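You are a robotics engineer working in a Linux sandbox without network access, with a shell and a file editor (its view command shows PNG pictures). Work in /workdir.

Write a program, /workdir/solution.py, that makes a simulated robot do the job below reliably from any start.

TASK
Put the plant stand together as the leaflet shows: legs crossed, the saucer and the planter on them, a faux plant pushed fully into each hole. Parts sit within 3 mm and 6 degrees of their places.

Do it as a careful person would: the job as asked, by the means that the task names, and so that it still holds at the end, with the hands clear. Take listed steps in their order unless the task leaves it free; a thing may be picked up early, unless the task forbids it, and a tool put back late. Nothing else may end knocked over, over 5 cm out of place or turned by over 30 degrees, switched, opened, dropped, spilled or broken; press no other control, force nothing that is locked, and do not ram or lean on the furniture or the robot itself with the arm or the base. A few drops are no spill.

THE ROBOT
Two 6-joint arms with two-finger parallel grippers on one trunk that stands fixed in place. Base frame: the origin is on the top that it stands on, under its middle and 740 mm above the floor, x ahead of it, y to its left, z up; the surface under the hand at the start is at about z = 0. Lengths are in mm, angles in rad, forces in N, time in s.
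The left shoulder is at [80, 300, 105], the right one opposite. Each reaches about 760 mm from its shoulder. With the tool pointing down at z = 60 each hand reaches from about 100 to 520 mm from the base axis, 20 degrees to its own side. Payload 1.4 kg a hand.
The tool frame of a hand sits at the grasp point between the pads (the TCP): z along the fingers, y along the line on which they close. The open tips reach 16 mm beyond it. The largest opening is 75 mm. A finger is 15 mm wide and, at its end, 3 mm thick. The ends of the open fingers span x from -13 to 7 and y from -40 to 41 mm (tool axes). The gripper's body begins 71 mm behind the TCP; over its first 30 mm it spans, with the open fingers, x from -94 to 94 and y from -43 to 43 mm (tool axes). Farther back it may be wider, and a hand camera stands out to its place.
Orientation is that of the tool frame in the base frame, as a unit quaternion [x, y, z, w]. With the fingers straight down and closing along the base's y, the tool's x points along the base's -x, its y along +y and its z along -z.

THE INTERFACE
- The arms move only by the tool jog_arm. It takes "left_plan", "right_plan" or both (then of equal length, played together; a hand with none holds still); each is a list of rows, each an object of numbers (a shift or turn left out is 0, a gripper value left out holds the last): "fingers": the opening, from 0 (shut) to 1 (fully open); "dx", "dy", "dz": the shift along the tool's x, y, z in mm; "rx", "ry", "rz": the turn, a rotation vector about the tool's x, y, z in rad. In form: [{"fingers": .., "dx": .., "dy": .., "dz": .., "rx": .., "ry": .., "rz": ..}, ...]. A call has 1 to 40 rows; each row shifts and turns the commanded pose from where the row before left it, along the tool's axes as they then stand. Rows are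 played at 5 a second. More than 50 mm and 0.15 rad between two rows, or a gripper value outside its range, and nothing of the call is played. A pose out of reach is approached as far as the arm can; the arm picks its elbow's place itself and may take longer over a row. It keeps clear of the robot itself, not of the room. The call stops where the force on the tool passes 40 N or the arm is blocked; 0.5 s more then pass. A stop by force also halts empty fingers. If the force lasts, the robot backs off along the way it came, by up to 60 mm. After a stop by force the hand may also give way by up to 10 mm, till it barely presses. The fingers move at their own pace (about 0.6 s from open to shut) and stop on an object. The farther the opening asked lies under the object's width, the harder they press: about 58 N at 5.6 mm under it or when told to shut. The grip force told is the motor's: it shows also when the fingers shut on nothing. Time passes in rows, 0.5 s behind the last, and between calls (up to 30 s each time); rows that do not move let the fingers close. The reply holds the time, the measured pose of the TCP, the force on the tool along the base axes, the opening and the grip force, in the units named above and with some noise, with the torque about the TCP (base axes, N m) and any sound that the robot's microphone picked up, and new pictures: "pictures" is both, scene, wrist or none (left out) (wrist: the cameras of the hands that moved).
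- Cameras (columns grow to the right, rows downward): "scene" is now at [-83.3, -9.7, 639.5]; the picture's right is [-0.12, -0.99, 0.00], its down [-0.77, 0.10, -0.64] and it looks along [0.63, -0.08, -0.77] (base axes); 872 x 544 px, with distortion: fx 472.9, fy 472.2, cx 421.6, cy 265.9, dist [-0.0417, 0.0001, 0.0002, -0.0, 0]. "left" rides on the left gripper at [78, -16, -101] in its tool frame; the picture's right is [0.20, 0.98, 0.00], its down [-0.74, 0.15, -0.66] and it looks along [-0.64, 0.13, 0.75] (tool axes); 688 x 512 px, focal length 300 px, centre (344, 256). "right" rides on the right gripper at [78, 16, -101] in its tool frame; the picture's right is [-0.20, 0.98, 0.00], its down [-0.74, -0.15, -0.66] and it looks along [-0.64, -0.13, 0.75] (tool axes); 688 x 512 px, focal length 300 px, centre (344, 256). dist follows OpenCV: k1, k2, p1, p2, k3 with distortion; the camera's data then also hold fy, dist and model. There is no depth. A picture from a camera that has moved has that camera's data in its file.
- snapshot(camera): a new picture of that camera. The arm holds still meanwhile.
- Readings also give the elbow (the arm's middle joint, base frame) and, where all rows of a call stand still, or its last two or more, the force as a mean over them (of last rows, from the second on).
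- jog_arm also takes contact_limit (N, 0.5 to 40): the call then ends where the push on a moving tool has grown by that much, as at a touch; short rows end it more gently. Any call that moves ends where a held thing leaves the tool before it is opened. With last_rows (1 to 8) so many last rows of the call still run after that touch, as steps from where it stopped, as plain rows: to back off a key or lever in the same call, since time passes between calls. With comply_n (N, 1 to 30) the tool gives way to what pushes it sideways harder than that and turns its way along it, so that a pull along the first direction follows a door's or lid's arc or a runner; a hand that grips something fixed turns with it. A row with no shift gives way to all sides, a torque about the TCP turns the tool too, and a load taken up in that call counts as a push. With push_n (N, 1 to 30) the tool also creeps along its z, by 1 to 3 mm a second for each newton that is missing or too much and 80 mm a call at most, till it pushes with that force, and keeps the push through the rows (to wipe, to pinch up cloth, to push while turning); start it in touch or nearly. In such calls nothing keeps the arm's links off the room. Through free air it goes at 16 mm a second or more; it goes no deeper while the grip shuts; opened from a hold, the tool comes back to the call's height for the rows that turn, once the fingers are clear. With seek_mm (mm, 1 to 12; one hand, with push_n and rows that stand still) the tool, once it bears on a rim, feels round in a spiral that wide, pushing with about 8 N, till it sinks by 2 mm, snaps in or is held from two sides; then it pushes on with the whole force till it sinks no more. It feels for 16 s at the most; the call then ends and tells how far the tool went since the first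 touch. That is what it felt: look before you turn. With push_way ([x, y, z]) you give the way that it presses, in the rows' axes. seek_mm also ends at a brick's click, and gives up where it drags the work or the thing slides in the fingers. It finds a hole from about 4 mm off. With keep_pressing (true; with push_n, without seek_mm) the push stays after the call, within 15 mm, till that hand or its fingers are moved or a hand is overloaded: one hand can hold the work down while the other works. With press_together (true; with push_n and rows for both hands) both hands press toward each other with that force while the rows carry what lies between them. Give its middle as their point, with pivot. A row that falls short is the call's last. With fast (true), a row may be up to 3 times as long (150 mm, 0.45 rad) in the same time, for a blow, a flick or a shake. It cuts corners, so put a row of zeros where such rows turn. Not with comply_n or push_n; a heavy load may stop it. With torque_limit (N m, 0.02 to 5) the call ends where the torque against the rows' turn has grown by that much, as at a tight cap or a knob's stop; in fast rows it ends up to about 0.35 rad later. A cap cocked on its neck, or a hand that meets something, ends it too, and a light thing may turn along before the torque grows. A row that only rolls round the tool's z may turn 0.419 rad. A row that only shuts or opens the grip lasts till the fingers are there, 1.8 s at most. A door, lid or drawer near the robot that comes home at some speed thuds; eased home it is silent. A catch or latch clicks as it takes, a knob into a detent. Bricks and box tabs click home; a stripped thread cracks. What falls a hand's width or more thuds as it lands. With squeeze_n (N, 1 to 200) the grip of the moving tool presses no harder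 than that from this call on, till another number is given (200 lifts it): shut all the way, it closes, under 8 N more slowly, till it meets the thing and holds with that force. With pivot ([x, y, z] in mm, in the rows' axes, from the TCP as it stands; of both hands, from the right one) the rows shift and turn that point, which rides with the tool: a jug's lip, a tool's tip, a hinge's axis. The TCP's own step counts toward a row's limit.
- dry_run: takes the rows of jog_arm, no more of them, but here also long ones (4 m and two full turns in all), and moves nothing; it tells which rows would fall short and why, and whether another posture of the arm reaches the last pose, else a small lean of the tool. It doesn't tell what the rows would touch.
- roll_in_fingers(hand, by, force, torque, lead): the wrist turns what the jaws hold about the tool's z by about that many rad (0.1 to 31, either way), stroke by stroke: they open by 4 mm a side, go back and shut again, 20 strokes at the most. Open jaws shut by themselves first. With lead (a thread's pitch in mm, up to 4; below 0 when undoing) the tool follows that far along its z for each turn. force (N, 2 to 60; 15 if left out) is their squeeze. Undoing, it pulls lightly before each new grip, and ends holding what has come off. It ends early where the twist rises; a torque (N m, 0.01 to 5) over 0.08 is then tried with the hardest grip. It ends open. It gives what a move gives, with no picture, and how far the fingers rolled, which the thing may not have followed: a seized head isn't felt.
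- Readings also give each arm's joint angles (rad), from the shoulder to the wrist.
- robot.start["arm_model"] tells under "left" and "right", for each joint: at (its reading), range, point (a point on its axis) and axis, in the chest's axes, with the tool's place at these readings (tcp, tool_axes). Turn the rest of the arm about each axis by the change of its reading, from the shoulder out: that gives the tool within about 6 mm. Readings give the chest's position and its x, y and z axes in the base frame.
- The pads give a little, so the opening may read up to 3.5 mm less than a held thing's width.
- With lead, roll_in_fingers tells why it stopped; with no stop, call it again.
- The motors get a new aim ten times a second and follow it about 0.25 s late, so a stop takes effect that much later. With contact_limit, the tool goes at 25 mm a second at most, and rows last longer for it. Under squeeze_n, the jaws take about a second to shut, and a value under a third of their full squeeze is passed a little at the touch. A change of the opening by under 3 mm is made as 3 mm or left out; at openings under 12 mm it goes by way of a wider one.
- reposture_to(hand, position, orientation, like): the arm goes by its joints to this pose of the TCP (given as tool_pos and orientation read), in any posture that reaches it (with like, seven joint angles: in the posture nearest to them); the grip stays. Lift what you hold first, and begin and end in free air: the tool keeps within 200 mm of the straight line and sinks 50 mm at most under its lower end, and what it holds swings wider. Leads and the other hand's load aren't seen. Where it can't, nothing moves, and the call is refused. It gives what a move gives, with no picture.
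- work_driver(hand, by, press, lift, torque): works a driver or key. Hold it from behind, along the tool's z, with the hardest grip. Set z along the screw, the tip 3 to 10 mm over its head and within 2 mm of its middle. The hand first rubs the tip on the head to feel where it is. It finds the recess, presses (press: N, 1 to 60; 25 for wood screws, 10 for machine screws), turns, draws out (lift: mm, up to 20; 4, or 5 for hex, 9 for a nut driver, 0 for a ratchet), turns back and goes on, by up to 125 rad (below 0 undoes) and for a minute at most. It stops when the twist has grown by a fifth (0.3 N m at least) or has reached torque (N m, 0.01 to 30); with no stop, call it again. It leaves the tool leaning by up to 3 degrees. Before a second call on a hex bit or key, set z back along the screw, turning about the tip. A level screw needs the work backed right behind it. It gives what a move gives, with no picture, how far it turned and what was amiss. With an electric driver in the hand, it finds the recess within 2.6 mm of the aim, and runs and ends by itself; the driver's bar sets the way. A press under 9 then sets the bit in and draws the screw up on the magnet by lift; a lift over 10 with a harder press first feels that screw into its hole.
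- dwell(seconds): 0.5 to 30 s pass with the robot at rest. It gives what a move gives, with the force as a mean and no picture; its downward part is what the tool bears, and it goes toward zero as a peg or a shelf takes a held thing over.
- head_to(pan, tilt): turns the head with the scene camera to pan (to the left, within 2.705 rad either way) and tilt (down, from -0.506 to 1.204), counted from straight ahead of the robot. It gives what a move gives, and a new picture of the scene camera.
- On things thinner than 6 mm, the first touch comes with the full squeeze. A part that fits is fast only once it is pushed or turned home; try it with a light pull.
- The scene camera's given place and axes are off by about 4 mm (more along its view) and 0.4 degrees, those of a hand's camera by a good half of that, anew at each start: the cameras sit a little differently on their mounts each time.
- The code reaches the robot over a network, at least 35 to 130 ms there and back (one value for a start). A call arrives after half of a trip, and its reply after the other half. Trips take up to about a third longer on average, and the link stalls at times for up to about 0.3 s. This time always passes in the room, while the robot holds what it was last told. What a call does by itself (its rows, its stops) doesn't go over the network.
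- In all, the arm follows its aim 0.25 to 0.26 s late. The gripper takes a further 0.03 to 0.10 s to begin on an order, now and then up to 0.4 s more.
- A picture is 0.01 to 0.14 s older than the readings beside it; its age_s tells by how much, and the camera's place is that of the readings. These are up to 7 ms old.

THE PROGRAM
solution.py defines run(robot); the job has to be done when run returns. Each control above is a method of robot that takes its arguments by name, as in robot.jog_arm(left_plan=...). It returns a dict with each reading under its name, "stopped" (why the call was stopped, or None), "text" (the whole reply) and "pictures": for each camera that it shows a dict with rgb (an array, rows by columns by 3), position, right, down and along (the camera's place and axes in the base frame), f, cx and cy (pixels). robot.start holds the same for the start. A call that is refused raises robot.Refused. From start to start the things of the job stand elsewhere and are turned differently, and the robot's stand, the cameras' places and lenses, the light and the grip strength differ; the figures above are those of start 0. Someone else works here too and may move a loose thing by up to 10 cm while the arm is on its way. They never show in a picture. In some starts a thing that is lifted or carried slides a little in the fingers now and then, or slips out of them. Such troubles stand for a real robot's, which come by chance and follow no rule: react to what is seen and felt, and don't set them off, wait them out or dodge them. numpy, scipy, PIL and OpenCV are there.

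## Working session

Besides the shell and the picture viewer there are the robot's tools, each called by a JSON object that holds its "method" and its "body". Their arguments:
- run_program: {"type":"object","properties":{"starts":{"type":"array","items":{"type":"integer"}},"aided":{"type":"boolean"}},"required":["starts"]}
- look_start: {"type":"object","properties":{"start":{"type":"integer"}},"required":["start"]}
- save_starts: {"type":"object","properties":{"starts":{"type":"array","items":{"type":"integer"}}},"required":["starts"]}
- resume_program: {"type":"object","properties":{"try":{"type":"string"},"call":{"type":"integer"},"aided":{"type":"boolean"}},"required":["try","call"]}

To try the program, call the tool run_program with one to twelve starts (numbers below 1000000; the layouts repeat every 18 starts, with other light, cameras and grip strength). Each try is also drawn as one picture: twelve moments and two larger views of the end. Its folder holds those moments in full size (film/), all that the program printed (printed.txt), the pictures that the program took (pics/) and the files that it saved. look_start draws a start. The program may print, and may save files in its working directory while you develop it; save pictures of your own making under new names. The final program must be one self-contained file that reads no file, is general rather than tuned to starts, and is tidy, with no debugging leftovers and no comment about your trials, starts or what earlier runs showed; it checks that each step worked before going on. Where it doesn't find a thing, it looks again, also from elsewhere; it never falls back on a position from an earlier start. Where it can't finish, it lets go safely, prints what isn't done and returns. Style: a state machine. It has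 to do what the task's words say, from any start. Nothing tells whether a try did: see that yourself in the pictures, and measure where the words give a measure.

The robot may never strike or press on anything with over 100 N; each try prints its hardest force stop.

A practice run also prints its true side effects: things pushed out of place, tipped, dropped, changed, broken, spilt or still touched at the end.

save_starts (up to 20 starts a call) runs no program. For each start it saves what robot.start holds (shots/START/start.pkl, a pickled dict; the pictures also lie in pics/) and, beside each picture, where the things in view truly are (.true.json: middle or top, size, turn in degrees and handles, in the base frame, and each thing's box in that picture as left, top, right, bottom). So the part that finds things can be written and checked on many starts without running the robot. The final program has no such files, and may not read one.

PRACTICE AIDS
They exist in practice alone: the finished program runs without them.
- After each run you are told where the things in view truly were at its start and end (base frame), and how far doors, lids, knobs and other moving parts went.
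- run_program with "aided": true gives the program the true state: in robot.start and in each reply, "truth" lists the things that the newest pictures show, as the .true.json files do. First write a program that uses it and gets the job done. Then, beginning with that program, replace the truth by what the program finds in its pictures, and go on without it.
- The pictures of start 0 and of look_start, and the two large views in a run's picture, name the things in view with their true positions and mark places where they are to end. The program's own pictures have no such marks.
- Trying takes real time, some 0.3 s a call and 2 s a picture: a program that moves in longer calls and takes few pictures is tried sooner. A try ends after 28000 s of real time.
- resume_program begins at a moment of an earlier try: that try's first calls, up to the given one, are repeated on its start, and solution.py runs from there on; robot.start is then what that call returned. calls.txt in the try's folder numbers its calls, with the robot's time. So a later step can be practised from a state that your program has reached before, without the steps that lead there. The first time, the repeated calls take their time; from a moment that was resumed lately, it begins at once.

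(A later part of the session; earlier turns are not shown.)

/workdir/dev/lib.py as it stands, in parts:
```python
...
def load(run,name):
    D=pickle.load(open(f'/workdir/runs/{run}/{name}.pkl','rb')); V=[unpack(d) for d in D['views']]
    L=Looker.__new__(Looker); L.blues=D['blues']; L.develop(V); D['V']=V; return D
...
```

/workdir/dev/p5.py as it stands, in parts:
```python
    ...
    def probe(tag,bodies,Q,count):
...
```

```bash
cd /workdir/src; cat k_plans.py m_job.py z_run.py
```

```text
# ---------------------------------------------------------------- plans

HOVER = 55.0
SAUCER_HEIGHT, PLANTER_HEIGHT, STEM_LENGTH = 65.2, 69.2, 22.0
PASSING, PARKING = 4.0, 9.0
CLOSE = np.array([1.6, 1.6, 3.5])


class Planner(Looker):
    """Works out where the parts belong, and with which hand and hold they can get there."""

    def places(self):
        """Each thing's place, given where those under it have come to be."""
        notched, crossing, saucer, planter, *plants = self.things
        joint = lambda thing, planned: apply(thing.T, thing.kind.joint)[:2] if thing.done else planned
        axes = turn(2, wrap(heading(notched.T) + np.pi / 2, np.pi) if notched.done else 0)
        first = joint(notched, np.zeros(2))
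        middle = (first + joint(crossing, first)) / 2
        places = {notched: turn(2, np.pi / 2), crossing: shift(*first) @ axes,
                  saucer: shift(*middle, SAUCER_HEIGHT) @ axes,
                  planter: shift(*(middle + joint(saucer, middle)) / 2, PLANTER_HEIGHT) @ axes}
        pot = PLANTER.nearest(planter.T, axes) if planter.done else places[planter]
        places.update({plant: pot @ shift(*HOLES[plant.hole] - STEM_LENGTH * Z) for plant in plants})
        return places

    def misfit(self, thing):
        """How far a thing is from its place: on the level and in height in mm, and in degrees."""
        kind, T, place = thing.kind, self.where(thing), self.places()[thing]
        offset = apply(T, kind.joint) - apply(place, kind.joint)
        error = gap(kind.nearest(place, T), T)[:3]
        return np.array([norm(offset[:2]), abs(offset[2]), norm(error[:2] if len(kind.turns) > 3 else error) / DEG])

    def engaged(self, thing):
        """Whether a thing has gone in where it belongs, even if not all the way."""
        return (self.misfit(thing) < [6, min(thing.kind.entry - 5, 18), 12]).all()

    def judge(self):
        """Tell which parts are in place, from the bottom up. One that bears another is left as it is."""
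        for k, thing in enumerate(self.things):
            covered = k < 3 and self.engaged(self.things[k + 1])
            if k == 0:
                fits = covered or (self.misfit(thing) < [30, 4, 15]).all() and tilt(thing.T) < 4 * DEG
            else:
                slack = min(1 + 0.3 * thing.done + 0.15 * max(thing.tries - 1, 0), 1.7)
                fits = self.engaged(thing) if covered else (self.misfit(thing) < slack * CLOSE).all()
            thing.done = fits and not self.holder(thing) and self.due(thing)

    def due(self, thing):
        """Whether all that a thing rests on is in place."""
        return all(part.done for part in self.things[:min(self.things.index(thing), 4)])

    def costs(self, arm, kind, T, grasps, openings, rise, bodies):
        """The cost of each grasp, in each of the part's like turns, with the part at T.

        The hand has to come and go along the vertical, by rise. What can't be done costs infinity.
        """
        tools = T @ kind.turns @ grasps[:, None]
        costs = np.where(tools[..., 2, 2] < 0.3, 0, np.inf)
        for height, opening in product((0, rise, 0.5 * rise, 0.2 * rise), np.unique(openings)):
            live = np.isfinite(costs) & (openings == opening)[:, None]
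            poses, skin = raised(tools[live], height), hand_skin(arm.hand, opening)
            Q = arm.model.solve(poses, 3)
            cost, good = np.full(len(Q), np.inf), joint_room(Q) > 0.05
            good[good] = (poses[good, 2] @ np.c_[skin, np.ones(len(skin))].T).min(1) > TABLE
            if good.any():
                room = self.clearance(arm, Q[good], bodies, opening)
                own = distance(kind.at(T), apply(poses[good], skin), 5.0).min(1)
                cramp = np.exp(-joint_room(Q[good]) / 0.1) + 2 * np.exp(-room / 4) + np.exp(-own / 2)
                cost[good] = np.where((room > 1.5) & (own > 1), cramp, np.inf)
            costs[live] = np.maximum(costs[live], cost)
        return costs

    def picks(self, thing, T, layout=()):
        """For each arm the costs of taking a thing at T."""
        kind, costs = thing.kind, {}
        for arm in self.arms:
            bodies = self.obstacles(arm, (thing, self.other(arm)), layout)
            costs[arm] = self.costs(arm, kind, T, kind.grasps, kind.openings, HOVER, bodies)
        return costs

    def puts(self, thing, T, layout=()):
        """For each arm the cost of setting a thing down at T with each grasp."""
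        kind, costs = thing.kind, {}
        for arm in self.arms:
            bodies = self.obstacles(arm, (thing, self.other(arm)), layout)
            costs[arm] = self.costs(arm, kind, T, kind.grasps, kind.releases, kind.rise, bodies).min(1) + kind.costs
        return costs

    def best_pick(self, kind, T, picks, puts):
        """The cheapest way to begin: (cost, arm, grasp number, turn number).

        A part goes to its place directly, by way of the other hand, or is first set down elsewhere.
        """
        options, steep = [], 3 * (1 + (T @ kind.turns @ kind.grasps[:, None])[..., 2, 2])
        for arm in self.arms:
            passed = np.where(kind.by_stem, PASSING + kind.costs + puts[self.other(arm)].min(), np.inf)
            parked = PARKING + steep + 3 * kind.by_stem[:, None]
            total = picks[arm] + np.minimum(np.minimum(puts[arm], passed)[:, None], parked)
            options.append((total.min(), arm, *np.unravel_index(total.argmin(), total.shape)))
        return min(options, key=lambda option: option[0])

    def share_holes(self, pair):
        """Give the succulents their holes and their order so that the first is not in the second's way."""
        picks = {thing: self.picks(thing, thing.T) for thing in pair}
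        holes, options = {thing.hole: self.places()[thing] for thing in pair}, []
        for a, b in permutations(holes):
            puts = self.puts(pair[0], holes[a]), self.puts(pair[1], holes[b], {pair[0]: holes[a]})
            for order in permutations(pair):
                cost = sum(self.best_pick(SUCCULENT, thing.T, picks[thing], put)[0] for thing, put in zip(order, puts))
                options.append((cost, order, (a, b)))
        _, order, numbers = min(options, key=lambda option: option[0])
        for thing, number in zip(order, numbers):
            thing.hole = number
        return order[0]

    def outlook(self, thing, T, puts):
        """The cost of bringing a thing from T to its place once all before it are in theirs."""
        layout = self.ahead(thing)
        others = [body for other in layout for body in other.kind.at(layout[other])]
        if distance(others, apply(T, thing.kind.skin)).min() < 8:
            return np.inf
        return self.best_pick(thing.kind, T, self.picks(thing, T, layout), puts)[0]

    def ahead(self, thing):
        """The places of the things that go in before a thing."""
        places = self.places()
        return {other: places[other] for other in self.things[:self.things.index(thing)]}

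    def in_the_way(self, thing):
        """Whether a loose thing near the stand's place has to be moved before the stand grows."""
        if self.engaged(thing) or norm(apply(thing.T, thing.kind.skin)[:, :2]).min() > 130:
            return False
        layout = self.ahead(thing)
        return self.outlook(thing, thing.T, self.puts(thing, self.places()[thing], layout)) > PARKING

    def aim(self, arm, goal, rise, layout=()):
        """The cost and the tool pose for setting what an arm holds down at a goal."""
        thing, kind = arm.held, arm.held.kind
        bodies = self.obstacles(arm, (self.other(arm),), layout)
        costs = self.costs(arm, kind, goal, inv(thing.T)[None], kind.releases[[thing.hold]], rise, bodies)[0]
        tools = goal @ kind.turns @ inv(thing.T)
        costs += np.nan_to_num(norm((arm.model.solve(tools) - arm.q) * EFFORT)) / 600
        return costs.min(), tools[costs.argmin()]

    def parking(self, arm):
        """A tool pose that sets the held thing down on a free spot from which it goes on well."""
        thing, kind = arm.held, arm.held.kind
        layout, options = self.ahead(thing), []
        puts = self.puts(thing, self.places()[thing], layout)
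        taken = self.fixtures + self.parts([thing]) + self.parts([thing], layout)
        lying = pose(thing.last_rest[:3, :3]) @ shift(*-kind.middle)
        lying = raised(lying, -apply(lying, kind.skin)[:, 2].min())
        for _ in range(400):
            T = shift(*self.random.uniform(30 - BOARD, BOARD - 30)) @ turn(2, self.random.uniform(-np.pi, np.pi)) @ lying
            P = apply(T, kind.skin)
            if (abs(P[:, :2]) < BOARD - 10).all() and norm(P[:, :2]).min() > 110 and distance(taken, P).min() > 22:
                cost, tool = self.aim(arm, T, HOVER)
                if np.isfinite(cost):
                    options.append((cost + min(self.outlook(thing, T, puts), 30), tool))
            if len(options) > 25 or len(options) > 8 and min(cost for cost, _ in options) < PASSING:
                break
        if not options:
            raise Trouble(f'there is no spot for the {kind.name}')
        return min(options, key=lambda option: option[0])[1]

    def meeting(self, giver):
        """A posture in which to hold a plant out to the other hand, with the grasp and turn for that hand."""
        thing, kind, taker = giver.held, giver.held.kind, self.other(giver)
        puts = self.puts(thing, self.places()[thing])[taker]
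        holds = np.flatnonzero(np.isfinite(puts))
        uniform = lambda *limits: self.random.uniform(*limits, 3000)
        T = (self.base @ shift(uniform(160, 420), uniform(-200, 200), uniform(110, 280))
             @ turn(2, SIDE[taker.hand] * uniform(0.6, 2.5)) @ turn(1, uniform(0.4, 1.5)) @ turn(2, uniform(-np.pi, np.pi)))
        Q = giver.model.solve(T @ inv(thing.T), 3)
        cost = norm((Q - giver.q) * EFFORT) / 600 + T[:, 2, 3] / 150 + 3 * np.exp(-joint_room(Q) / 0.2)
        order = np.argsort(cost)[:150]
        away = giver.model.solve(T[order] @ shift(z=-HOVER) @ inv(thing.T), 3)
        order = order[np.minimum(joint_room(Q[order]), joint_room(away)) > 0.1]
        order = order[self.room(giver, Q[order], self.obstacles(giver, (taker,))) > MARGIN + 8]
        best = (np.inf,)
        for k in order[:40] if len(holds) else ():
            bodies = self.obstacles(taker, (thing, giver)) + arm_bodies(giver, Q[k])
            total = self.costs(taker, kind, T[k], kind.grasps[holds], kind.openings[holds], HOVER, bodies)
            total += puts[holds, None] + cost[k]
            if total.min() < best[0]:
                hold, spin = np.unravel_index(total.argmin(), total.shape)
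                best = total.min(), Q[k], holds[hold], spin
        if np.isinf(best[0]):
            raise Trouble(f'there is no way to hand the {kind.name} over')
        return best[1:]
# ---------------------------------------------------------------- the job

class Builder(Planner):
    """The job as a state machine: each state takes one step, checks it and returns the next."""

    def __init__(self, robot):
        super().__init__(robot, place_board(robot.start['pictures']['scene']), robot.start)
        self.calibrated = False
        self.surveys = self.seatings = 0
        self.arm = self.thing = self.hold = self.grasp = self.height = None

    def run(self):
        state, troubles = self.start, 0
        while state:
            try:
                state = state()
            except (Trouble, self.robot.Refused, np.linalg.LinAlgError) as trouble:
                print(f'{state.__name__}: {trouble}')
                troubles += 1
                state = None if state == self.finish else self.recover if troubles < 30 else self.finish
        missing = [thing.kind.name for thing in self.things if not thing.done]
        print('Not in place: ' + ', '.join(missing) if missing else 'The plant stand is put together.')

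    def start(self):
        """Lift both hands from where they start, which may be close above a part."""
        for arm in self.arms:
            poses = [tool_pose(arm.T[:3, 3] + up * Z, heading(self.base), lean)
                     for up, lean in ((20, 0), (60, 0.25), (110, 0.45))]
            self.follow(arm, arm.model.solve(np.array(poses)), 20)
            self.anchor(arm)
        return self.learn

    def learn(self):
        """Calibrate both arms on the board's grid, and find the parts in the same pictures."""
        views = []
        for arm in self.arms:
            self.rest(self.other(arm))
            self.rest(arm)
            views += self.calibrate(arm)
        self.calibrated = True
        self.rest(self.arms[1])
        self.locate(views + self.look([]))
        return self.choose

    def survey(self):
        """Look for what is lost: first round where it was, then everywhere, each time from new places."""
        self.surveys += 1
        if self.surveys > 4:
            return self.finish
        last, views = self.lost()[0].last_rest, []
        for arm in self.arms:
            self.rest(arm)
        for arm in self.arms:
            spots = np.array(SIGHTS[arm.hand]) + self.random.normal(0, 35 * self.surveys, (8, 2))
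            if self.surveys == 1 and last is not None:
                spots = last[:2, 3] + circles([(45, 0)], 3)[:, :2]
            for _ in self.tour(arm, () if arm.held else spots):
                views += self.look([arm], False)
            self.rest(arm)
        views += self.look([])
        self.update(views)
        self.locate(views)
        return self.choose

    def choose(self):
        """Pick the next part in the leaflet's order, and the hand and the grasp for it."""
        if self.lost():
            return self.survey
        self.surveys = 0
        self.judge()
        for arm in self.arms:
            if arm.held:
                self.arm, self.thing = arm, arm.held
                return self.decide
        todo = [thing for thing in self.things if not thing.done]
        if not todo:
            return self.finish
        thing = todo[0]
        loose = [thing for thing in todo if thing.kind is SUCCULENT and not self.engaged(thing)]
        if thing.kind is CROSSING:
            thing = next((other for other in todo[1:] if other.tries < 3 and self.in_the_way(other)), thing)
        elif thing in loose and len(loose) == 2:
            thing = self.share_holes(loose)
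        puts = self.puts(thing, self.places()[thing]) if self.due(thing) else dict.fromkeys(self.arms, np.inf * thing.kind.widths)
        cost, self.arm, self.hold, spin = self.best_pick(thing.kind, thing.T, self.picks(thing, thing.T), puts)
        if np.isinf(cost) or thing.tries >= 8:
            return self.finish
        self.thing, self.grasp = thing, thing.kind.turns[spin] @ thing.kind.grasps[self.hold]
        return self.approach

    def approach(self):
        """Come down to the grasp, looking on the way whether the part is still there."""
        arm, thing = self.arm, self.thing
        if not self.other(arm).held:
            self.rest(self.other(arm))
        goal = planned = self.where(thing) @ self.grasp
        self.grip(arm, thing.kind.openings[self.hold])
        self.travel(arm, arm.model.solve(raised(goal, HOVER)))
        for height in (0.5 * HOVER, 0):
            self.observe([arm], thing)
            goal = self.where(thing) @ self.grasp
            Q = arm.model.solve(goal[None])
            if (norm(gap(planned, goal)[3:]) > 12 or joint_room(Q) < 0
                    or self.room(arm, Q, self.obstacles(arm, (thing, self.other(arm)))) < 0.5):
                raise Trouble(f'the {thing.kind.name} has moved')
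            if not height:
                self.settle(arm, raised(goal, 0.5 * HOVER), allowed=spread(1.5, [1, 1, 5]), tries=4)
            self.glide(arm, raised(goal, height))
        if norm(self.settle(arm, goal, allowed=spread(1.5, 1), tries=5)[3:]) > 4:
            raise Trouble(f'the hand does not get to the {thing.kind.name}')
        return self.take_hold

    def take_hold(self):
        """Shut the fingers, check their width, and lift the part or take it from the other hand."""
        arm, thing, kind = self.arm, self.thing, self.thing.kind
        giver, engaged, width = self.holder(thing), self.engaged(thing), kind.widths[self.hold]
        thing.tries += not giver
        self.grip(arm, 0, kind.squeeze)
        if arm.width < EMPTY or abs(arm.width - width) > 6 + width / 15:
            self.grip(arm, kind.openings[self.hold])
            raise Trouble(f'the fingers missed the {kind.name}')
        thing.last_rest = thing.last_rest if giver else thing.T
        arm.held, thing.T, thing.done, self.seatings = thing, inv(self.grasp), False, 0
        if giver:
            giver.held = None
            self.grip(giver, kind.openings[thing.hold])
            self.glide(giver, shift(*-HOVER * self.where(thing)[:3, 2]) @ giver.T)
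        thing.hold = self.hold
        if engaged:
            self.watch()
            return self.seat
        self.lift(arm, 10 if giver else HOVER)
        return self.decide

    def decide(self):
        """See how the part sits in the hand, and whether it can go to its place like that."""
        arm, thing = self.arm, self.thing
        self.update(self.look([arm]), [thing])
        if self.lost():
            return self.survey
        self.rest(self.other(arm))
        if thing.match > FAINT and self.due(thing):
            if np.isfinite(self.aim(arm, self.places()[thing], thing.kind.rise)[0]):
                return self.carry
            if thing.kind.by_stem[thing.hold]:
                return self.offer
        return self.park

    def offer(self):
        """Hold a plant out by its stem, for the other hand to take by the head."""
        posture, self.hold, spin = self.meeting(self.arm)
        self.travel(self.arm, posture)
        self.observe([self.arm], self.thing)
        self.arm, self.grasp = self.other(self.arm), self.thing.kind.turns[spin] @ self.thing.kind.grasps[self.hold]
        return self.approach

    def park(self):
        """Set the part down on a free spot of the board."""
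        arm, tool = self.arm, self.parking(self.arm)
        self.travel(arm, arm.model.solve(raised(tool, HOVER)))
        self.glide(arm, raised(tool, 10))
        self.settle(arm, raised(tool, 10), allowed=spread(2, 3), tries=3)
        self.swing(arm, np.zeros(3), tool[2, 3] - 2 - arm.T[2, 3], False)
        self.let_go(arm, HOVER)
        self.observe([arm], self.thing)
        return self.choose

    def target(self):
        """The tool pose that puts the held part in its place."""
        cost, tool = self.aim(self.arm, self.places()[self.thing], self.thing.kind.rise)
        if np.isinf(cost):
            raise Trouble(f'the {self.thing.kind.name} does not get to its place as it is held')
        return tool

    def joint(self):
        """The point of the held part that meets the part below, in the tool frame."""
        return apply(self.thing.T, self.thing.kind.joint)

    def lead_in(self):
        """The tool pose at self.height from which the shoulder alone swings the part in."""
        arm, kind = self.arm, self.thing.kind
        straight = kind.entry - 4 if kind.pushes else 0
        return arm.model.tool(arm.swung(arm.model.solve(raised(self.target(), straight)), self.joint(), self.height - straight))

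    def watch(self):
        """Bring the other hand's camera to see the part go in, from across the first one's view."""
        arm, thing, tool = self.arm, self.thing, self.target()
        postures = arm.model.solve(np.array([raised(tool, share * thing.kind.rise) for share in (0, 0.5, 1)]))
        points = apply(raised(tool, 10) @ thing.T, thing.kind.skin[::len(thing.kind.skin) // 40])
        first = unit(points.mean(0) - (tool @ arm.model.mount)[:3, 3])
        across = lambda T: 2 * (unit(points.mean(0) - T[:, :3, 3]) @ first)**2
        self.viewpoint(self.other(arm), points, (150, 340), (15, 55), across, thing,
                       [body for q in postures for body in arm_bodies(arm, q)])

    def inspect(self):
        """Measure the held part and the one it goes onto with all cameras."""
        k = min(self.things.index(self.thing), 4)
        self.observe([self.arm, self.other(self.arm)], self.thing, *self.things[k - 1:k])

    def carry(self):
        """Bring the part over its place."""
        arm, kind = self.arm, self.thing.kind
        self.travel(arm, arm.model.solve(raised(self.target(), kind.rise)))
        self.watch()
        self.height = 1.15 * kind.entry + 6
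        self.inspect()
        self.glide(arm, self.lead_in())
        return self.align

    def align(self):
        """Look and step in turn till the part is lined up."""
        arm, allowed = self.arm, spread(1.2, [0.5, 0.5, 2.5])
        for left in range(4, -1, -1):
            self.inspect()
            goal, point = self.lead_in(), shift(*self.joint())
            error = max(norm((gap(arm.T @ point, goal @ point) / allowed).reshape(2, 3)))
            if error < (1.5 if left else 3):
                return self.lower
            if error > 16:
                self.glide(arm, goal)
            self.settle(arm, goal, self.joint(), allowed)
        raise Trouble(f'the {self.thing.kind.name} does not line up')

    def lower(self):
        """Swing the part in, a little way at first, and go on only if nothing holds it up."""
        arm, kind, tool, point = self.arm, self.thing.kind, self.target(), self.joint()
        height = lambda: apply(arm.T, point)[2] - apply(tool, point)[2]
        if height() > kind.entry:
            self.swing(arm, point, kind.entry - 9 - height(), False)
            if height() > kind.entry - 4:
                return self.back_off
        if kind.pushes:
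            self.glide(arm, raised(tool, -2), 6, False)
        else:
            self.swing(arm, point, -2.5 - height(), False)
        return self.seat

    def seat(self):
        """Push the part home if it needs that, and see whether it is in its place."""
        arm, thing, kind = self.arm, self.thing, self.thing.kind
        for force in kind.pushes or (0,):
            if force and self.engaged(thing):
                self.press(arm, self.joint(), force)
            self.inspect()
            if self.misfit(thing)[1] < 1.2:
                break
        if self.engaged(thing) and (kind.pushes or self.seatings > 2 or (self.misfit(thing) < [1.1, 2, 3]).all()):
            return self.release
        return self.back_off

    def back_off(self):
        """Raise the part again for another try: just off its seat if it is in, else clear."""
        arm, thing, kind = self.arm, self.thing, self.thing.kind
        self.seatings += 1
        if self.seatings > 6:
            return self.finish
        self.height = 5 if self.engaged(thing) and not kind.pushes else 1.15 * kind.entry + 6
        self.swing(arm, self.joint(), self.height - self.misfit(thing)[1], False)
        return self.align

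    def let_go(self, arm, rise):
        thing = arm.held
        thing.T, arm.held = self.where(thing), None
        self.grip(arm, thing.kind.releases[thing.hold], thing.kind.squeeze)
        self.swing(arm, np.zeros(3), 12)
        self.lift(arm, rise - 12)

    def release(self):
        """Let go, draw back and measure how the part has come to rest."""
        self.let_go(self.arm, self.thing.kind.rise)
        self.inspect()
        return self.choose

    def recover(self):
        """After any trouble: note what has slipped out, get clear and take up the thread."""
        self.take(self.robot.dwell(seconds=1))
        for arm in sorted(self.arms, key=lambda arm: bool(arm.held)):
            thing = arm.held
            if thing and arm.width < EMPTY:
                thing.T, thing.last_rest, arm.held = None, self.where(thing), None
            if self.room(arm, arm.q[None], self.obstacles(arm, (self.other(arm),))) < MARGIN:
                self.lift(arm, HOVER)
            if arm.adrift:
                self.anchor(arm)
        return self.choose if self.calibrated else self.learn

    def finish(self):
        """Set down what is still held, and take the hands away."""
        for arm in self.arms:
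            if arm.held:
                drops = np.arange(0, 400, 4.0)
                points = apply(raised(self.where(arm.held), -drops), arm.held.kind.skin)
                touch = distance(GROUND + self.fixtures + self.parts([arm.held]), points).min(1) < 2
                self.glide(arm, raised(arm.T, -drops[touch.argmax()]), 6, False)
                self.let_go(arm, HOVER)
        for arm in self.arms:
            self.rest(arm)


def run(robot):
    Builder(robot).run()
```

```bash
cd /workdir/src; cat b_vision.py c_calib.py; cat ../dev/logrun.py; cat ../dev/p5.py; cat ../dev/build.sh
```

```text
# ---------------------------------------------------------------- pictures
# The world frame is the board's: its origin is the middle of the board's top, x points away
# from the robot. The grid printed on the board tells where each picture was taken from.

BOARD = np.array([150.0, 300.0])
GRID = 20.0
TABLE = -6.0
STEP = np.array([1e-4] * 3 + [1e-2] * 3)


class View:
    """A picture with its lens and its camera's pose T."""

    def __init__(self, camera, picture):
        self.camera = camera
        self.rgb = np.asarray(picture['rgb'])
        self.size = np.array(self.rgb.shape[1::-1])
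        self.T = frame_of(*(picture[k] for k in ('right', 'down', 'along', 'position')))
        self.f = np.array([picture['f'], picture.get('fy', picture['f'])])
        self.c = np.array([picture['cx'], picture['cy']]) - 0.5
        self.k = np.array(picture.get('dist', np.zeros(5)), float)

    def distortion(self, p):
        x, y, k = p[..., 0], p[..., 1], self.k
        r = np.minimum(x * x + y * y, 4)
        skew = np.stack([2 * k[2] * x * y + k[3] * (r + 2 * x * x),
                         2 * k[3] * x * y + k[2] * (r + 2 * y * y)], -1)
        return (1 + r * (k[0] + r * (k[1] + r * k[4])))[..., None], skew

    def project(self, P, T=None):
        Q = apply(inv(self.T if T is None else T), P)
        p = Q[..., :2] / np.maximum(Q[..., 2:], 1e-3)
        if self.k.any():
            gain, skew = self.distortion(p)
            p = p * gain + skew
        return p * self.f + self.c

    def rays(self, uv):
        """Directions in the camera's axes."""
        p = seen = (uv - self.c) / self.f
        for _ in range(5 if self.k.any() else 0):
            gain, skew = self.distortion(p)
            p = (seen - skew) / gain
        return np.concatenate([p, np.ones_like(p[..., :1])], -1)

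    def inside(self, uv, border=3):
        return ((uv > border) & (uv < self.size - 1 - border)).all(-1)

    def pixels(self, stride=1):
        return np.stack(np.meshgrid(*(np.arange(0.0, n, stride) for n in self.size)), -1)

    def colours(self, blur=1.0):
        """Log red and log blue against green, and log green."""
        L = np.log(cv2.GaussianBlur(self.rgb.astype(np.float32), (0, 0), blur) + 4)
        return np.stack([L[..., 0] - L[..., 1], L[..., 2] - L[..., 1], L[..., 1]], -1)

    def top_view(self, image, xs, ys, z=0.0):
        """The image laid out on a level plane, rows along x; NaN where it doesn't reach."""
        P = np.stack(np.broadcast_arrays(xs[:, None], ys[None], z), -1)
        uv = self.project(P).astype(np.float32)
        out = cv2.remap(image.astype(np.float32), uv, None, cv2.INTER_LINEAR)
        out[~self.inside(uv)] = np.nan
        return out


def on_plane(rays, T, z=0.0):
    d = rays @ T[:3, :3].T
    return T[:3, 3] + d * ((z - T[2, 3]) / np.minimum(d[..., 2], -1e-3))[..., None]


def board_pixels(view, slack):
    """The mask of the pixels that show the blue board."""
    colours = view.colours(1.5)
    blue, light = colours[..., 1] - colours[..., 0], colours[..., 2]
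    near = (abs(on_plane(view.rays(view.pixels(4)), view.T)[..., :2]) < BOARD + slack).all(-1)
    near = cv2.resize(near.astype(np.uint8), tuple(view.size), interpolation=cv2.INTER_NEAREST) > 0
    near &= (light > np.percentile(light[::4, ::4], 90) - 1.1) & (colours[..., 1] > -0.22)
    if near.sum() < 1500:
        return np.zeros_like(near)
    return near & (blue > np.percentile(blue[near], 88) - 0.16)


def grid_points(view, mask):
    """Points on the thin bright lines under a mask, with the lines' normals."""
    mask = cv2.erode(mask.astype(np.uint8), np.ones((7, 7))) > 0
    if mask.sum() < 1000:
        return np.zeros((0, 2)), np.zeros((0, 2))
    grey = np.log(view.rgb.astype(np.float32) @ np.float32([0.4, 0.45, 0.15]) + 8)
    grey = cv2.GaussianBlur(grey, (0, 0), 1.1)
    gx, gy, xx, yy, xy = (cv2.Sobel(grey, cv2.CV_32F, i, j) / (8 if i + j == 1 else 4)
                          for i, j in ((1, 0), (0, 1), (2, 0), (0, 2), (1, 1)))
    weight = np.maximum(-(xx + yy), 0) * mask
    angle = 0.5 * np.arctan2(cv2.GaussianBlur(-2 * xy * weight, (0, 0), 2.5),
                             cv2.GaussianBlur((yy - xx) * weight, (0, 0), 2.5))[mask]
    nx, ny = np.cos(angle), np.sin(angle)
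    bend = -(xx[mask] * nx * nx + 2 * xy[mask] * nx * ny + yy[mask] * ny * ny)
    offset = (gx[mask] * nx + gy[mask] * ny) / np.maximum(bend, 1e-6)
    keep = (bend > max(6.3 * np.median(abs(xy[mask])), 0.001)) & (abs(offset) < 0.55)
    normals = np.c_[nx, ny][keep]
    return np.argwhere(mask)[keep, ::-1] + normals * offset[keep, None], normals


def square_to_grid(rays, planes, T, doubt):
    """A rough pose put right by the directions, the spacing and the phase of the grid lines."""
    x, rows, prior = np.zeros(3), np.arange(len(rays)), (0.5 / doubt[:3])**2
    for scale in (0.15, 0.1, 0.06, 0.04, 0.03, 0.03, 0.02, 0.02):
        N = planes @ (rot(x) @ T[:3, :3]).T
        along = np.argmin(abs(N[:, :2]), 1)
        error, J = N[rows, along], np.cross(N, np.eye(3)[along])
        W = J.T / (1 + (error / scale)**2)**2
        x -= np.linalg.solve(W @ J + np.diag(prior), W @ error + prior * x)
    T = nudge(T, np.r_[x, 0, 0, 0])
    P = on_plane(rays, T)[:, :2] - T[:2, 3]
    weight = np.exp(-(norm(P - np.median(P, 0)) / 130)**2) * (abs(error) < 0.12)
    scales = 1 + np.linspace(-1.5, 1.5, 81) * doubt[5] / T[2, 3]
    waves = np.array([np.exp(2j * np.pi / GRID * np.outer(scales, P[along != a, a]))
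                      @ weight[along != a] for a in (0, 1)])
    best = np.argmax(abs(waves).sum(0))
    xy = T[:2, 3] + wrap(-np.angle(waves[:, best]) * GRID / (2 * np.pi) - T[:2, 3], GRID)
    return pose(T[:3, :3], np.r_[xy, T[2, 3] * scales[best]])


def locate_on_grid(view, doubt):
    """The camera's pose, up to whole grid cells, and its information matrix; or None.

    doubt: how far off the pose that the view came with may be.
    """
    view.board = board_pixels(view, doubt[3])
    uv, normals = grid_points(view, view.board)
    if len(uv) < 200:
        return None
    rays = view.rays(uv)
    planes = unit(np.cross(rays, view.rays(uv + normals[:, ::-1] * [1, -1])))
    T = square_to_grid(rays, planes, view.T, doubt) if doubt[3] > GRID / 4 else view.T
    N = abs(planes @ T[:3, :3].T)[:, :2]
    keep = N.min(1) < 0.15
    uv, normals, rays, across = uv[keep], normals[keep], rays[keep], np.argmax(N[keep], 1)
    if len(uv) < 200:
        return None
    P, rows = on_plane(rays, T), np.arange(len(uv))
    remote, start, prior = norm(P - np.median(P, 0)), T, np.diag(doubt**-2.0)
    for scale, radius in ((4, 70), (3, 100), (2, 150), (1.5, 220), (1, 320), (0.7, 900), (0.6, 900), (0.6, 900)):
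        P = on_plane(rays, T)
        P[rows, across] -= wrap(P[rows, across], GRID)
        error, *moved = (((view.project(P, nudge(T, x)) - uv) * normals).sum(1)
                         for x in np.r_[[np.zeros(6)], np.diag(STEP)])
        J = (np.array(moved) - error).T / STEP
        W = J.T / (1 + (error / scale)**2)**2 * (remote < radius) * 2 / scale
        T = nudge(T, -np.linalg.solve(W @ J + prior, W @ error + prior @ gap(start, T)))
    fitting = abs(error) < 1
    if fitting.mean() < 0.7 or np.bincount(across[fitting], minlength=2).min() < 40:
        return None
    T[:2, 3] = view.T[:2, 3] + wrap(T[:2, 3] - view.T[:2, 3], GRID)
    return T, W @ J + prior


def cell_shift(views):
    """The shift by whole grid cells that best fits the board's outline in these views."""
    xs, ys = np.arange(-228.0, 230, 4), np.arange(-378.0, 380, 4)
    evidence = 0
    for view in views:
        colours = view.colours(1.5)
        tint = colours - np.median(colours[view.board], 0)
        blue = tint[..., 1] - tint[..., 0]
        votes = (3.0 * (abs(blue) < 0.1) - (blue < -0.25)) * (tint[..., 2] > -0.5)
        evidence = evidence + np.nan_to_num(view.top_view(votes, xs, ys))
    shifts = GRID * np.array([(i, j) for i in range(-3, 4) for j in range(-3, 4)])
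    scores = [evidence[abs(xs + x) < BOARD[0]][:, abs(ys + y) < BOARD[1]].sum() - np.hypot(x, y)
              for x, y in shifts]
    return shifts[np.argmax(scores)]


def find_board(view):
    """The board's rough pose in the frame that the view is given in."""
    colours, cell, best = view.colours(1.5), 6.0, (-np.inf, None)
    axis = np.arange(-900, 900, cell)
    blue = view.top_view(colours[..., 1] - colours[..., 0], axis + 350, axis, -TABLE)
    blue = np.nan_to_num(np.clip(blue - np.nanmedian(blue), -0.1, 0.45))
    for angle in np.arange(-88, 90, 2.0):
        M = cv2.getRotationMatrix2D((len(axis) / 2,) * 2, -angle, 1)
        turned = cv2.warpAffine(blue, M, blue.shape)
        inner, outer = (cv2.boxFilter(turned, -1, tuple((2 * (BOARD[::-1] + m) // cell).astype(int) | 1),
                                      normalize=False) for m in (0, 30))
        score = np.where(np.hypot(axis[:, None], axis) < 350, 3 * inner - 2 * outer, -np.inf)
        i, j = np.unravel_index(np.argmax(score), score.shape)
        if score[i, j] > best[0]:
            best = score[i, j], shift(350, 0, -TABLE) @ turn(2, angle * DEG) @ shift(axis[i], axis[j])
    return best[1]


def strongest_edges(image, uv, normals, reach):
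    """Where an image falls most steeply along each normal, and by how much per pixel."""
    steps = np.arange(-reach - 1, reach + 1.1, 0.5)
    line = uv[:, None] + steps[:, None] * normals[:, None]
    values = map_coordinates(image, [line[..., 1], line[..., 0]], order=1, mode='nearest')
    fall = values[:, :-2] - values[:, 2:]
    k = 1 + np.argmax(fall[:, 1:-1] * (1 - 0.5 * (steps[2:-2] / (reach + 1))**2), 1)
    a, b, c = (fall[np.arange(len(k)), k + i] for i in (-1, 0, 1))
    offset = steps[k + 1] + np.clip(0.25 * (a - c) / np.minimum(a - 2 * b + c, -1e-9), -0.5, 0.5)
    return offset, b


def camera_mount(hand):
    s = SIDE[hand]
    return frame_of([0.203 * s, 0.9792, 0], [-0.7388, 0.1532 * s, -0.6563],
                    [-0.6427, 0.1333 * s, 0.7545], [78.2, -16.2 * s, -100.3])


FINGER_OUTLINE = np.array([[-29.93, 37.43, -16], [-5.8, 37.43, 15.39], [6.26, 37.43, 15.01],
                           [6.26, 40.09, 15.01], [6.71, 44.57, -12.28], [6.77, 58.22, -45]])


def fit_mount(hand, views):
    """The pose of a hand's camera on its tool, from the outline of the open fingers."""
    dark = -cv2.GaussianBlur(np.mean([v.rgb.mean(2) for v in views], 0), (0, 0), 0.7)
    pieces = [(a + t * (b - a), b - a) for a, b, n in zip(FINGER_OUTLINE, FINGER_OUTLINE[1:], (14, 4, 2, 14, 14))
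              for t in 0.08 + 0.84 * (np.arange(n) + 0.5) / n]
    P, D = (np.r_[np.array(part), np.array(part) * [1, -1, 1]] for part in zip(*pieces))
    side, project = np.sign(P[:, 1:2]), views[0].project
    nominal, x, prior = camera_mount(hand), np.zeros(6), (0.3 / spread(0.2, 2.5))**2
    for reach in (14, 14, 10, 6, 4, 3, 2, 2):
        uv = project(P, nudge(nominal, x))
        normals = unit(project(P + 0.01 * D, nudge(nominal, x)) - uv)[:, ::-1] * [1, -1] * side
        offset, fall = strongest_edges(dark, uv, normals, reach)
        J = np.array([((project(P, nudge(nominal, x + d)) - uv) * normals).sum(1)
                      for d in np.diag(STEP)]).T / STEP
        dx = np.zeros(6)
        for _ in range(5):
            W = J.T * (fall > 8) / (1 + ((offset - J @ dx) / max(0.4, reach / 5))**2)
            dx = np.linalg.solve(W @ J + np.diag(prior), W @ offset - prior * x)
        x += dx
    return nudge(nominal, x)


# ---------------------------------------------------------------- calibration

class Calibration:
    """Where the tool truly is. Learned from the hand camera's poses on the grid.

    The unknowns are a nudge of each link, the share of a joint's lag behind its command that
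    is give in its gear, and how far the joints sag under the arm's weight.
    """

    def __init__(self, hand, base):
        self.root = base @ arm_root(hand)
        self.mount = camera_mount(hand)
        links = np.tile(spread(0.5, 0.3), (7, 1))
        links[0], links[6] = spread(1.5, 7), spread(0.2, 0.7)
        links[np.arange(6), AXES] = 2.5 * DEG
        self.expected = np.r_[np.zeros(42), 0.33, 0.05, 0.03, 0.04, 0.15, 0.11,
                              np.array([0, 0.8, 0.1, 0.3, 0.3, 0]) * DEG]
        self.prior = np.r_[links.ravel(), [0.05] * 6, [0.005] * 6]**-2.0
        self.samples = []
        self.adopt(self.expected)

    def adopt(self, x):
        self.x, self.give, self.sag = x, x[42:48], x[48:]
        self.links = LINKS @ [nudge(np.eye(4), link) for link in x[:42].reshape(7, 6)]
        self.links[0] = self.root @ self.links[0]

    @staticmethod
    def weight(q):
        """The pull of gravity on each joint, roughly and as a share of its most."""
        upper, fore, hand = np.moveaxis(np.cumsum(q[..., 1:4], -1), -1, 0)
        wrist = -np.sin(hand) * np.cos(q[..., 4])
        elbow = 0.75 * np.cos(fore - 0.24) + 0.25 * wrist
        return np.stack([0 * hand, 0.65 * np.sin(upper) + 0.35 * elbow, elbow, wrist,
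                         -np.cos(hand) * np.sin(q[..., 4]), 0 * hand], -1)

    def posture(self, read, sent):
        return read - self.give * (sent - read)

    def frames(self, q):
        return chain(q + self.sag * self.weight(q), self.links)

    def tool(self, q):
        return self.frames(q)[6]

    def solve(self, T, rounds=4):
        """The postures that put the tool at T."""
        ideal = inv(self.root) @ T
        for _ in range(rounds):
            q = np.clip(inverse_kinematics(ideal), LOW - 0.2, HIGH + 0.2)
            ideal = chain(q)[6] @ inv(self.tool(q)) @ T
        q = inverse_kinematics(ideal)
        missed = norm(self.tool(q)[..., :3, 3] - T[..., :3, 3]) > 1
        return np.where(missed[..., None], np.nan, q)

    def fit(self, wrapped=False):
        """Fit the samples, the newest ones most closely. Wrapped: whole grid cells don't count."""
        read, sent, seen, information = map(np.array, zip(*self.samples))
        age = np.minimum(np.arange(len(read))[::-1], 0 if wrapped else 6)
        floor = np.outer(1.0 if wrapped else 0.25 + age / 8, spread(0.08, 0.5))[..., None]**2 * np.eye(6)
        W = np.linalg.inv(np.linalg.inv(information) + floor)
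        for blur in (1e4, 1e4, 100, 10, 1, 1) if wrapped else (1, 1):
            q = self.posture(read, sent)
            frames = self.frames(q)
            camera = frames[6] @ self.mount
            error = np.array([gap(a, b) for a, b in zip(camera, seen)])
            if wrapped:
                error[:, 3:5] = wrap(error[:, 3:5], GRID)
            J = np.zeros((len(q), 6, 54))
            for i, F in enumerate(frames):
                axes = (F @ turn(AXES[i], -q[:, i]) if i < 6 else F)[:, :3, :3]
                J[:, :3, 6 * i:6 * i + 3] = J[:, 3:, 6 * i + 3:6 * i + 6] = axes
                J[:, 3:, 6 * i:6 * i + 3] = np.cross(axes, camera[:, :3, 3:] - F[:, :3, 3:], axis=1)
            joints = J[..., 6 * np.arange(6) + AXES]
            J[..., 42:48], J[..., 48:] = joints * (read - sent)[:, None], joints * self.weight(q)[:, None]
            V = np.linalg.inv(np.linalg.inv(W) + np.diag([0, 0, 0, blur - 1, blur - 1, 0]))
            misfit = np.einsum('ni,nij,nj->n', error, V, error)
            JV = np.swapaxes(J, 1, 2) @ (V / (1 + misfit / max(30, 3 * np.median(misfit)))[:, None, None])
            self.adopt(self.x + np.linalg.solve((JV @ J).sum(0) + np.diag(self.prior),
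                                                (JV @ error[..., None]).sum(0)[:, 0]
                                                - self.prior * (self.x - self.expected)))
        return error


import pickle,time,traceback
np.set_printoptions(precision=1,suppress=True,linewidth=170)
SOLIDS=[s for _,s in LIMBS]+[s for s,_ in hand_bodies('left',10)]
def pack(v): return dict(camera=v.camera,rgb=v.rgb,T=v.T,f=v.f,c=v.c,k=v.k,doubt=v.doubt,robot=[(SOLIDS.index(s),T) for s,T in v.robot])
KINDS={'notched leg frame':(NOTCHED,62.5),'crossing leg frame':(CROSSING,62.5),'gilt saucer':(SAUCER,8),'white planter':(PLANTER,41),'faux cactus':(CACTUS,49),'faux succulent':(SUCCULENT,28.5)}
HALF={k:h for k,h in KINDS.values()}
OUT=open('log.txt','w')
def say(*a): print(*a,file=OUT,flush=True)
class Spy:
    def __init__(s,r): s.r=r; s.start=r.start; s.Refused=r.Refused; s.truth={}; s.mat=None; s.clock=0; s.n=0
    def __getattr__(s,name):
        def call(**k):
            r=getattr(s.r,name)(**k); s.n+=1; s.clock=r.get('clock',s.clock)
            if r.get('stopped') or 'out of reach' in r['text'] or 'sound' in r['text'].lower() or 'heard' in r['text'].lower(): say('   REPLY',s.n,[l for l in r['text'].split('\n') if not l.startswith(('left_','right_','chest','head'))])
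            T=r.get('truth')
            if T and r.get('pictures'):
                T=T['things'] if isinstance(T,dict) else T
                for t in T:
                    if 'board' in t['name']: s.mat=np.r_[t['centre'][:2],6]
                s.truth=(s.truth if name=='snapshot' and s.prev=='pic' else [])+[t for t in T if t['name'] in KINDS]
            s.prev='pic' if r.get('pictures') and name!='snapshot' else ''
            return r
        return call
class Logged(Builder):
    count=0
    def true(s,t):
        if s.robot.mat is None or t.T is None: return ''
        c=apply(s.where(t),[0,0,HALF[t.kind]]); c2=[u for u in s.robot.truth if KINDS[u['name']][0] is t.kind]
        if not c2: return ''
        u=min(c2,key=lambda u:norm(u['centre']-s.robot.mat-c)); d=c-(u['centre']-s.robot.mat)
        return f" err{d} yaw{wrap(heading(s.where(t))-(u['yaw']+90*(t.kind is PLANTER))*DEG,2*np.pi/len(t.kind.turns))/DEG*(len(t.kind.turns)<4):.0f} t{u['tilt']}"
    def update(s,views,needed=()):
        rec=dict(views=[pack(v) for v in views],things=[(t.kind.name,None if t.T is None else s.where(t),t.done,s.holder(t) and s.holder(t).hand,t in needed) for t in s.things],tools=[a.T for a in s.arms],blues=s.blues,base=s.base,truth=s.robot.truth,mat=s.robot.mat)
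        pickle.dump(rec,open(f'look{s.count:03d}.pkl','wb')); s.count+=1
        super().update(views,needed)
        say(f'  look{s.count-1} call{s.robot.n}',''.join(v.camera[0]+('' if v.doubt[3]<2 else '?') for v in views),' '.join('--' if t.T is None else f'{t.match*100:.0f}' for t in s.things),
            ' | '.join(f'{t.kind.name[:4]} {apply(s.where(t),[0,0,HALF[t.kind]])} t{tilt(s.where(t))/DEG:.1f}{s.true(t)}' for t in needed if t.T is not None))
    def locate(s,views):
        pickle.dump(dict(views=[pack(v) for v in views],blues=s.blues,base=s.base),open(f'search{s.count:03d}.pkl','wb'))
        lost=s.lost(); super().locate(views)
        say('  located',' | '.join(f'{t.kind.name[:4]} '+('--' if t.T is None else f'{apply(t.T,[0,0,HALF[t.kind]])} t{tilt(t.T)/DEG:.0f}') for t in lost))
    def settle(s,arm,goal,point=np.zeros(3),allowed=spread(1,1),tries=8):
        n=s.robot.n; e0=gap(arm.T@shift(*point),goal@shift(*point))/spread(1,1); e=super().settle(arm,goal,point,allowed,tries)
        say('  settle',e0,s.robot.n-n,e/spread(1,1)); return e
    def press(s,arm,point,force):
        T=arm.T@shift(*point); super().press(arm,point,force); say('  press',force,gap(T,arm.T@shift(*point))/spread(1,1))
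def traced(name):
    def state(s):
        t=s.thing
        say(f'{name} {s.robot.clock:.0f}s call{s.robot.n}',*((t.kind.name[:4],s.arm.hand[0],f'w{s.arm.width}',s.misfit(t) if t.T is not None and name in('lower','seat','back_off','release','choose','align') and not s.lost() else '') if t else ()))
        try: return getattr(Builder,name)(s)
        except Exception as e: say('  TROUBLE',repr(e)); raise
    state.__name__=name; return state
for name in 'start learn survey choose approach take_hold decide offer park carry align lower seat back_off release recover finish'.split(): setattr(Logged,name,traced(name))
def run(robot):
    b=Logged(Spy(robot))
    try: b.run()
    except Exception: traceback.print_exc(); say(traceback.format_exc())
    say('END',b.robot.clock,[(t.kind.name[:4],b.misfit(t)) for t in b.things] if not b.lost() else '')
import pickle
def run(robot):
    b=Builder(robot); b.start()
    for a in b.arms: b.rest(a)
    L,R=b.arms; rng=np.random.default_rng(1); out=[]
    pole=b.fixtures[-2:]
    def probe(tag,bodies,Q,count):
        Q=Q[joint_room(Q)>.1]; fr=L.model.frames(Q)
        hand=apply(fr[6],hand_skin('left',75)); limbs=np.concatenate([apply(fr[i],P) for i,P in LIMB_SKINS],1)
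        dh,dl=distance(bodies,hand,90.).min(1),distance(bodies,limbs,90.).min(1); d=np.minimum(dh,dl)
        rest=[x for x in pole+arm_bodies(R) if not any(x[0] is y[0] for y in bodies)]
        ok=(d>-5)&(d<70)&(np.minimum(distance(rest,hand,90.).min(1),distance(rest,limbs,90.).min(1))>70)
        for k in np.flatnonzero(ok)[:count]:
            D=inv(chain(L.sent)[6])@chain(Q[k])[6]
            r=robot.dry_run(left_plan=[dict(zip(('rx','ry','rz','dx','dy','dz'),gap(np.eye(4),D).tolist()))])
            out.append((tag,dh[k],dl[k],Q[k],R.q,r['text']))
    def sample(c,s,n=4000):
        u=lambda a,b:rng.uniform(a,b,n); P=np.array(c)+rng.uniform(-1,1,(n,3))*s
        return L.model.solve(b.base@tool_pose(P,np.arctan2(P[:,1]-300,P[:,0]-60),u(0,1.3),u(-.7,.7),u(-2,2)))
    probe('pole',pole,sample((130,-50,120),(90,150,90)),70)
    probe('rest',arm_bodies(R),sample((150,-230,120),(90,80,90)),70)
    b.travel(R,R.model.solve(b.base@tool_pose((330,-20,220),.8,.9)))
    probe('hand',arm_bodies(R),sample((330,20,200),(120,100,100)),90)
    pickle.dump(out,open('probe.pkl','wb'))
#!/bin/bash
cd /workdir/src; for f in [a-x]_*.py; do python3 -c "import sys; print(open('$f').read().rstrip()+'\n\n')"; done > /workdir/solution.py; cat ${1:-z_run.py} >> /workdir/solution.py
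```

```bash
cd /workdir/dev; export OMP_NUM_THREADS=1 OPENBLAS_NUM_THREADS=1; cat lib.py; cat sim.py; python - <<'E'
import pickle,numpy as np,collections
o=pickle.load(open('../runs/022_start0/probe.pkl','rb'))
print(len(o)); print(o[0][5]); 
c=collections.Counter(x[5][:150] for x in o); print(c.most_common(8))
E
```

```text
import glob,pickle,sys,time,json,os
for f in sorted(glob.glob('/workdir/src/[a-x]_*.py')): exec(compile(open(f).read(),f,'exec'))
np.set_printoptions(precision=2,suppress=True,linewidth=170)
def save(a,n='a'): cv2.imwrite(f'/workdir/pics/{n}.png',np.ascontiguousarray(a[...,::-1]) if a.ndim==3 else a)
def truth(n):
    D={}
    for f in sorted(glob.glob(f'/workdir/shots/{n}/pics/*.true.json')):
        for t in json.load(open(f))['things']: D[(t['name'],tuple(t['centre']))]=t
    return list(D.values())
SOLIDS=[s for _,s in LIMBS]+[s for s,_ in hand_bodies('left',10)]
def unpack(d):
    v=View.__new__(View); v.__dict__.update(d); v.size=np.array(v.rgb.shape[1::-1]); v.robot=[(SOLIDS[i],T) for i,T in d['robot']]; return v
def crop(v,P,r,size=300,im=None):
    u,w=v.project(np.array([P],float))[0]; k=r*v.f[0]/apply(inv(v.T),P)[2]; s=size/2/k*(1 if v.camera=='scene' else -1)
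    M=np.array([[s,0,size/2-s*u],[0,s,size/2-s*w]]); return cv2.warpAffine(v.rgb if im is None else im,M,(size,size),flags=cv2.INTER_CUBIC),M
def grid(ims,cols):
    ims=list(ims)+[0*ims[0]]*(-len(ims)%cols); return np.vstack([np.hstack(ims[i:i+cols]) for i in range(0,len(ims),cols)])
KINDS={'notched leg frame':(NOTCHED,62.5),'crossing leg frame':(CROSSING,62.5),'gilt saucer':(SAUCER,8),'white planter':(PLANTER,41),'faux cactus':(CACTUS,49),'faux succulent':(SUCCULENT,28.5)}
def from_truth(t,mat):
    kind,h=KINDS[t['name']]; c=np.array(t['centre'])-[mat[0],mat[1],6]
    T=shift(*c)@turn(2,(t['yaw']+(90 if kind is PLANTER else 0))*DEG)@turn(0,t['tilt']*DEG)@shift(z=-h)
    if not t['tilt'] and T[2,3]<3: T[2,3]=0 if T[2,3]>-3 else -6
    t=Thing(kind); t.T=T; return t
def survey(n,run='020'):
    D=pickle.load(open(f'/workdir/runs/{run}_start{n}/survey.pkl','rb')); T=D['truth']; T=T['things'] if isinstance(T,dict) else T
    mat=[t for t in T if 'board' in t['name']][0]['centre']
    return [unpack(d) for d in D['views']],[from_truth(t,mat) for t in T if t['name'] in KINDS],D['base']
STARTS=[0,2,3,4,5,6,7,8,9,10,12,13]
def prepare(V):
    ref={}
    for v in V:
        C=v.colours(0.8); m=board_pixels(v,5); v.tints=C; v.smooth=cv2.GaussianBlur(v.rgb.astype(np.float32),(0,0),.6)
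        v.doubt=spread(.05,.3)
        if m.sum()>1000: ref.setdefault(v.camera,[]).append(np.median(C[m],0))
    for v in V: v.tints=(v.tints-np.r_[np.median(ref[v.camera],0)[:2],np.percentile(v.tints[::4,::4,2],75)]).astype(np.float32)
def show(v,guesses,P,r,size=300,others=()):
    im,M=crop(v,P,r,size); f=lambda p:tuple(int(round(x*16)) for x in M@[*p,1])
    for g in guesses:
        rest=[b for o in guesses if o is not g for b in o.kind.at(o.T)]
        Q,uv,n,sh=outline(g.kind,g.T,v,[*v.robot,*rest,*others])
        for k in np.unique(sh):
            o,c=colour_edges(v,g.kind.shapes[k][1],uv[sh==k],n[sh==k],3)
            for p,nn,oo,cc in zip(uv[sh==k],n[sh==k],o,c): cv2.circle(im,f(p),14,(255,0,0) if cc<.15 else (255,255,0) if abs(oo)>1 else (0,0,255),-1,cv2.LINE_AA,4)
    return im
def err(kind,A,B):
    d=apply(B,kind.middle)-apply(A,kind.middle); return np.r_[d,wrap(heading(B)-heading(A),2*np.pi/len(kind.turns))/DEG*(len(kind.turns)<4),np.arccos(np.clip(A[:3,2]@B[:3,2],-1,1))/DEG]
def load(run,name):
    D=pickle.load(open(f'/workdir/runs/{run}/{name}.pkl','rb')); V=[unpack(d) for d in D['views']]
    L=Looker.__new__(Looker); L.blues=D['blues']; L.develop(V); D['V']=V; return D
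K={k.name:k for k in (NOTCHED,CROSSING,SAUCER,PLANTER,CACTUS,SUCCULENT)}
"""Kinematic dry run of the state machine on the true layouts: ideal arm, perfect sight."""
from lib import *
class R:
    class Refused(Exception): pass
    def dwell(s,**k): return None
class Dry(Builder):
    def __init__(s,n):
        T=truth(n); mat=[t for t in T if 'board' in t['name']][0]['centre']
        st=pickle.load(open(f'/workdir/shots/{n}/start.pkl','rb'))
        Planner.__init__(s,R(),shift(-mat[0],-mat[1],-6),st); s.calibrated=True; s.surveys=s.seatings=0; s.log=[]
        tr=[from_truth(t,mat) for t in T if t['name'] in KINDS]
        if n==7: t=Thing(SUCCULENT); t.T=shift(-230,-300,-6); tr.append(t)
        for t in s.things:
            k=[u for u in tr if u.kind is t.kind][0]; tr.remove(k); t.T=k.T
        for a in s.arms: a.read=a.sent=np.array([0.1*SIDE[a.hand],-0.45,-0.1,-0.25,0,0]); a.adrift=False
    def take(s,r): pass
    def start(s): return s.choose
    def follow(s,arm,path,pace,free=True): arm.read=arm.sent=np.array(path[-1])
    def settle(s,arm,goal,point=None,allowed=None,tries=0): arm.read=arm.sent=arm.model.solve(goal); return np.zeros(6)
    def press(s,*a): pass
    def grip(s,arm,w,f=0): arm.width=w or s.thing.kind.widths[s.hold]
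    def look(s,*a): return [View.__new__(View)]
    def update(s,v,needed=()):
        for t in s.things: t.match=1
    def seat(s):
        s.settle(s.arm,s.target()); return s.release
    def approach(s):
        k=s.thing.kind; G=s.where(s.thing)@s.grasp; g=k.grasps[s.hold]
        s.log.append(f'{k.name[:4]}{s.thing.hole if s.thing.hole else ""}:{s.arm.hand[0].upper()} {np.arccos(-g[2,2])/DEG:.0f}/{np.arccos(-G[2,2])/DEG:.0f}'); return super().approach()
    def best_pick(s,*a):
        r=super().best_pick(*a); s.cost=r[0]; return r
    def take_hold(s): s.log[-1]+=f' c{s.cost:.1f}'; return super().take_hold()
    def park(s): r=super().park(); s.log.append(f'PARK{s.thing.T[:2,3].round()}'); return r
    def offer(s): r=super().offer(); T=s.where(s.thing); s.log.append(f'OFFER{T[:3,3].round()} t{tilt(T)/DEG:.0f}'); return r
    def viewpoint(s,*a):
        r=super().viewpoint(*a)
        if not r: s.log.append('NOVIEW')
        return r
if __name__=='__main__':
  for n in eval(sys.argv[1]):
    t0=time.time(); d=Dry(n); d.run(); print(n,' | '.join(d.log),f'{time.time()-t0:.0f}s',flush=True)
230
every row is in reach
[('every row is in reach', 221), ("left hand would fall short: row 1 (row 1: the arm would meet the robot's body; short by 140.0 mm and 0.785 rad; another posture of the arm reaches the", 1), ("left hand would fall short: row 1 (row 1: the arm would meet the robot's body; short by 172.0 mm and 0.768 rad; another posture of the arm reaches the", 1), ("left hand would fall short: row 1 (row 1: the arm would meet the robot's body; short by 125.0 mm and 0.541 rad; no clear posture reaches the last pose", 1), ('left hand would fall short: row 1 (row 1: the arm would meet the other arm; short by 15.0 mm and 0.035 rad; no clear posture reaches the last pose fro',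 1), ('left hand would fall short: row 1 (row 1: joint 4 at its end (1 is at the shoulder); short by 382.0 mm and 0.995 rad; another posture of the arm reach', 1), ('left hand would fall short: row 1 (row 1: the arm would meet the other arm; short by 21.0 mm and 0.035 rad; no clear posture reaches the last pose fro', 1), ('left hand would fall short: row 1 (row 1: the arm would meet the other arm; short by 29.0 mm and 0.209 rad; no clear posture reaches the last pose fro', 1)]
```

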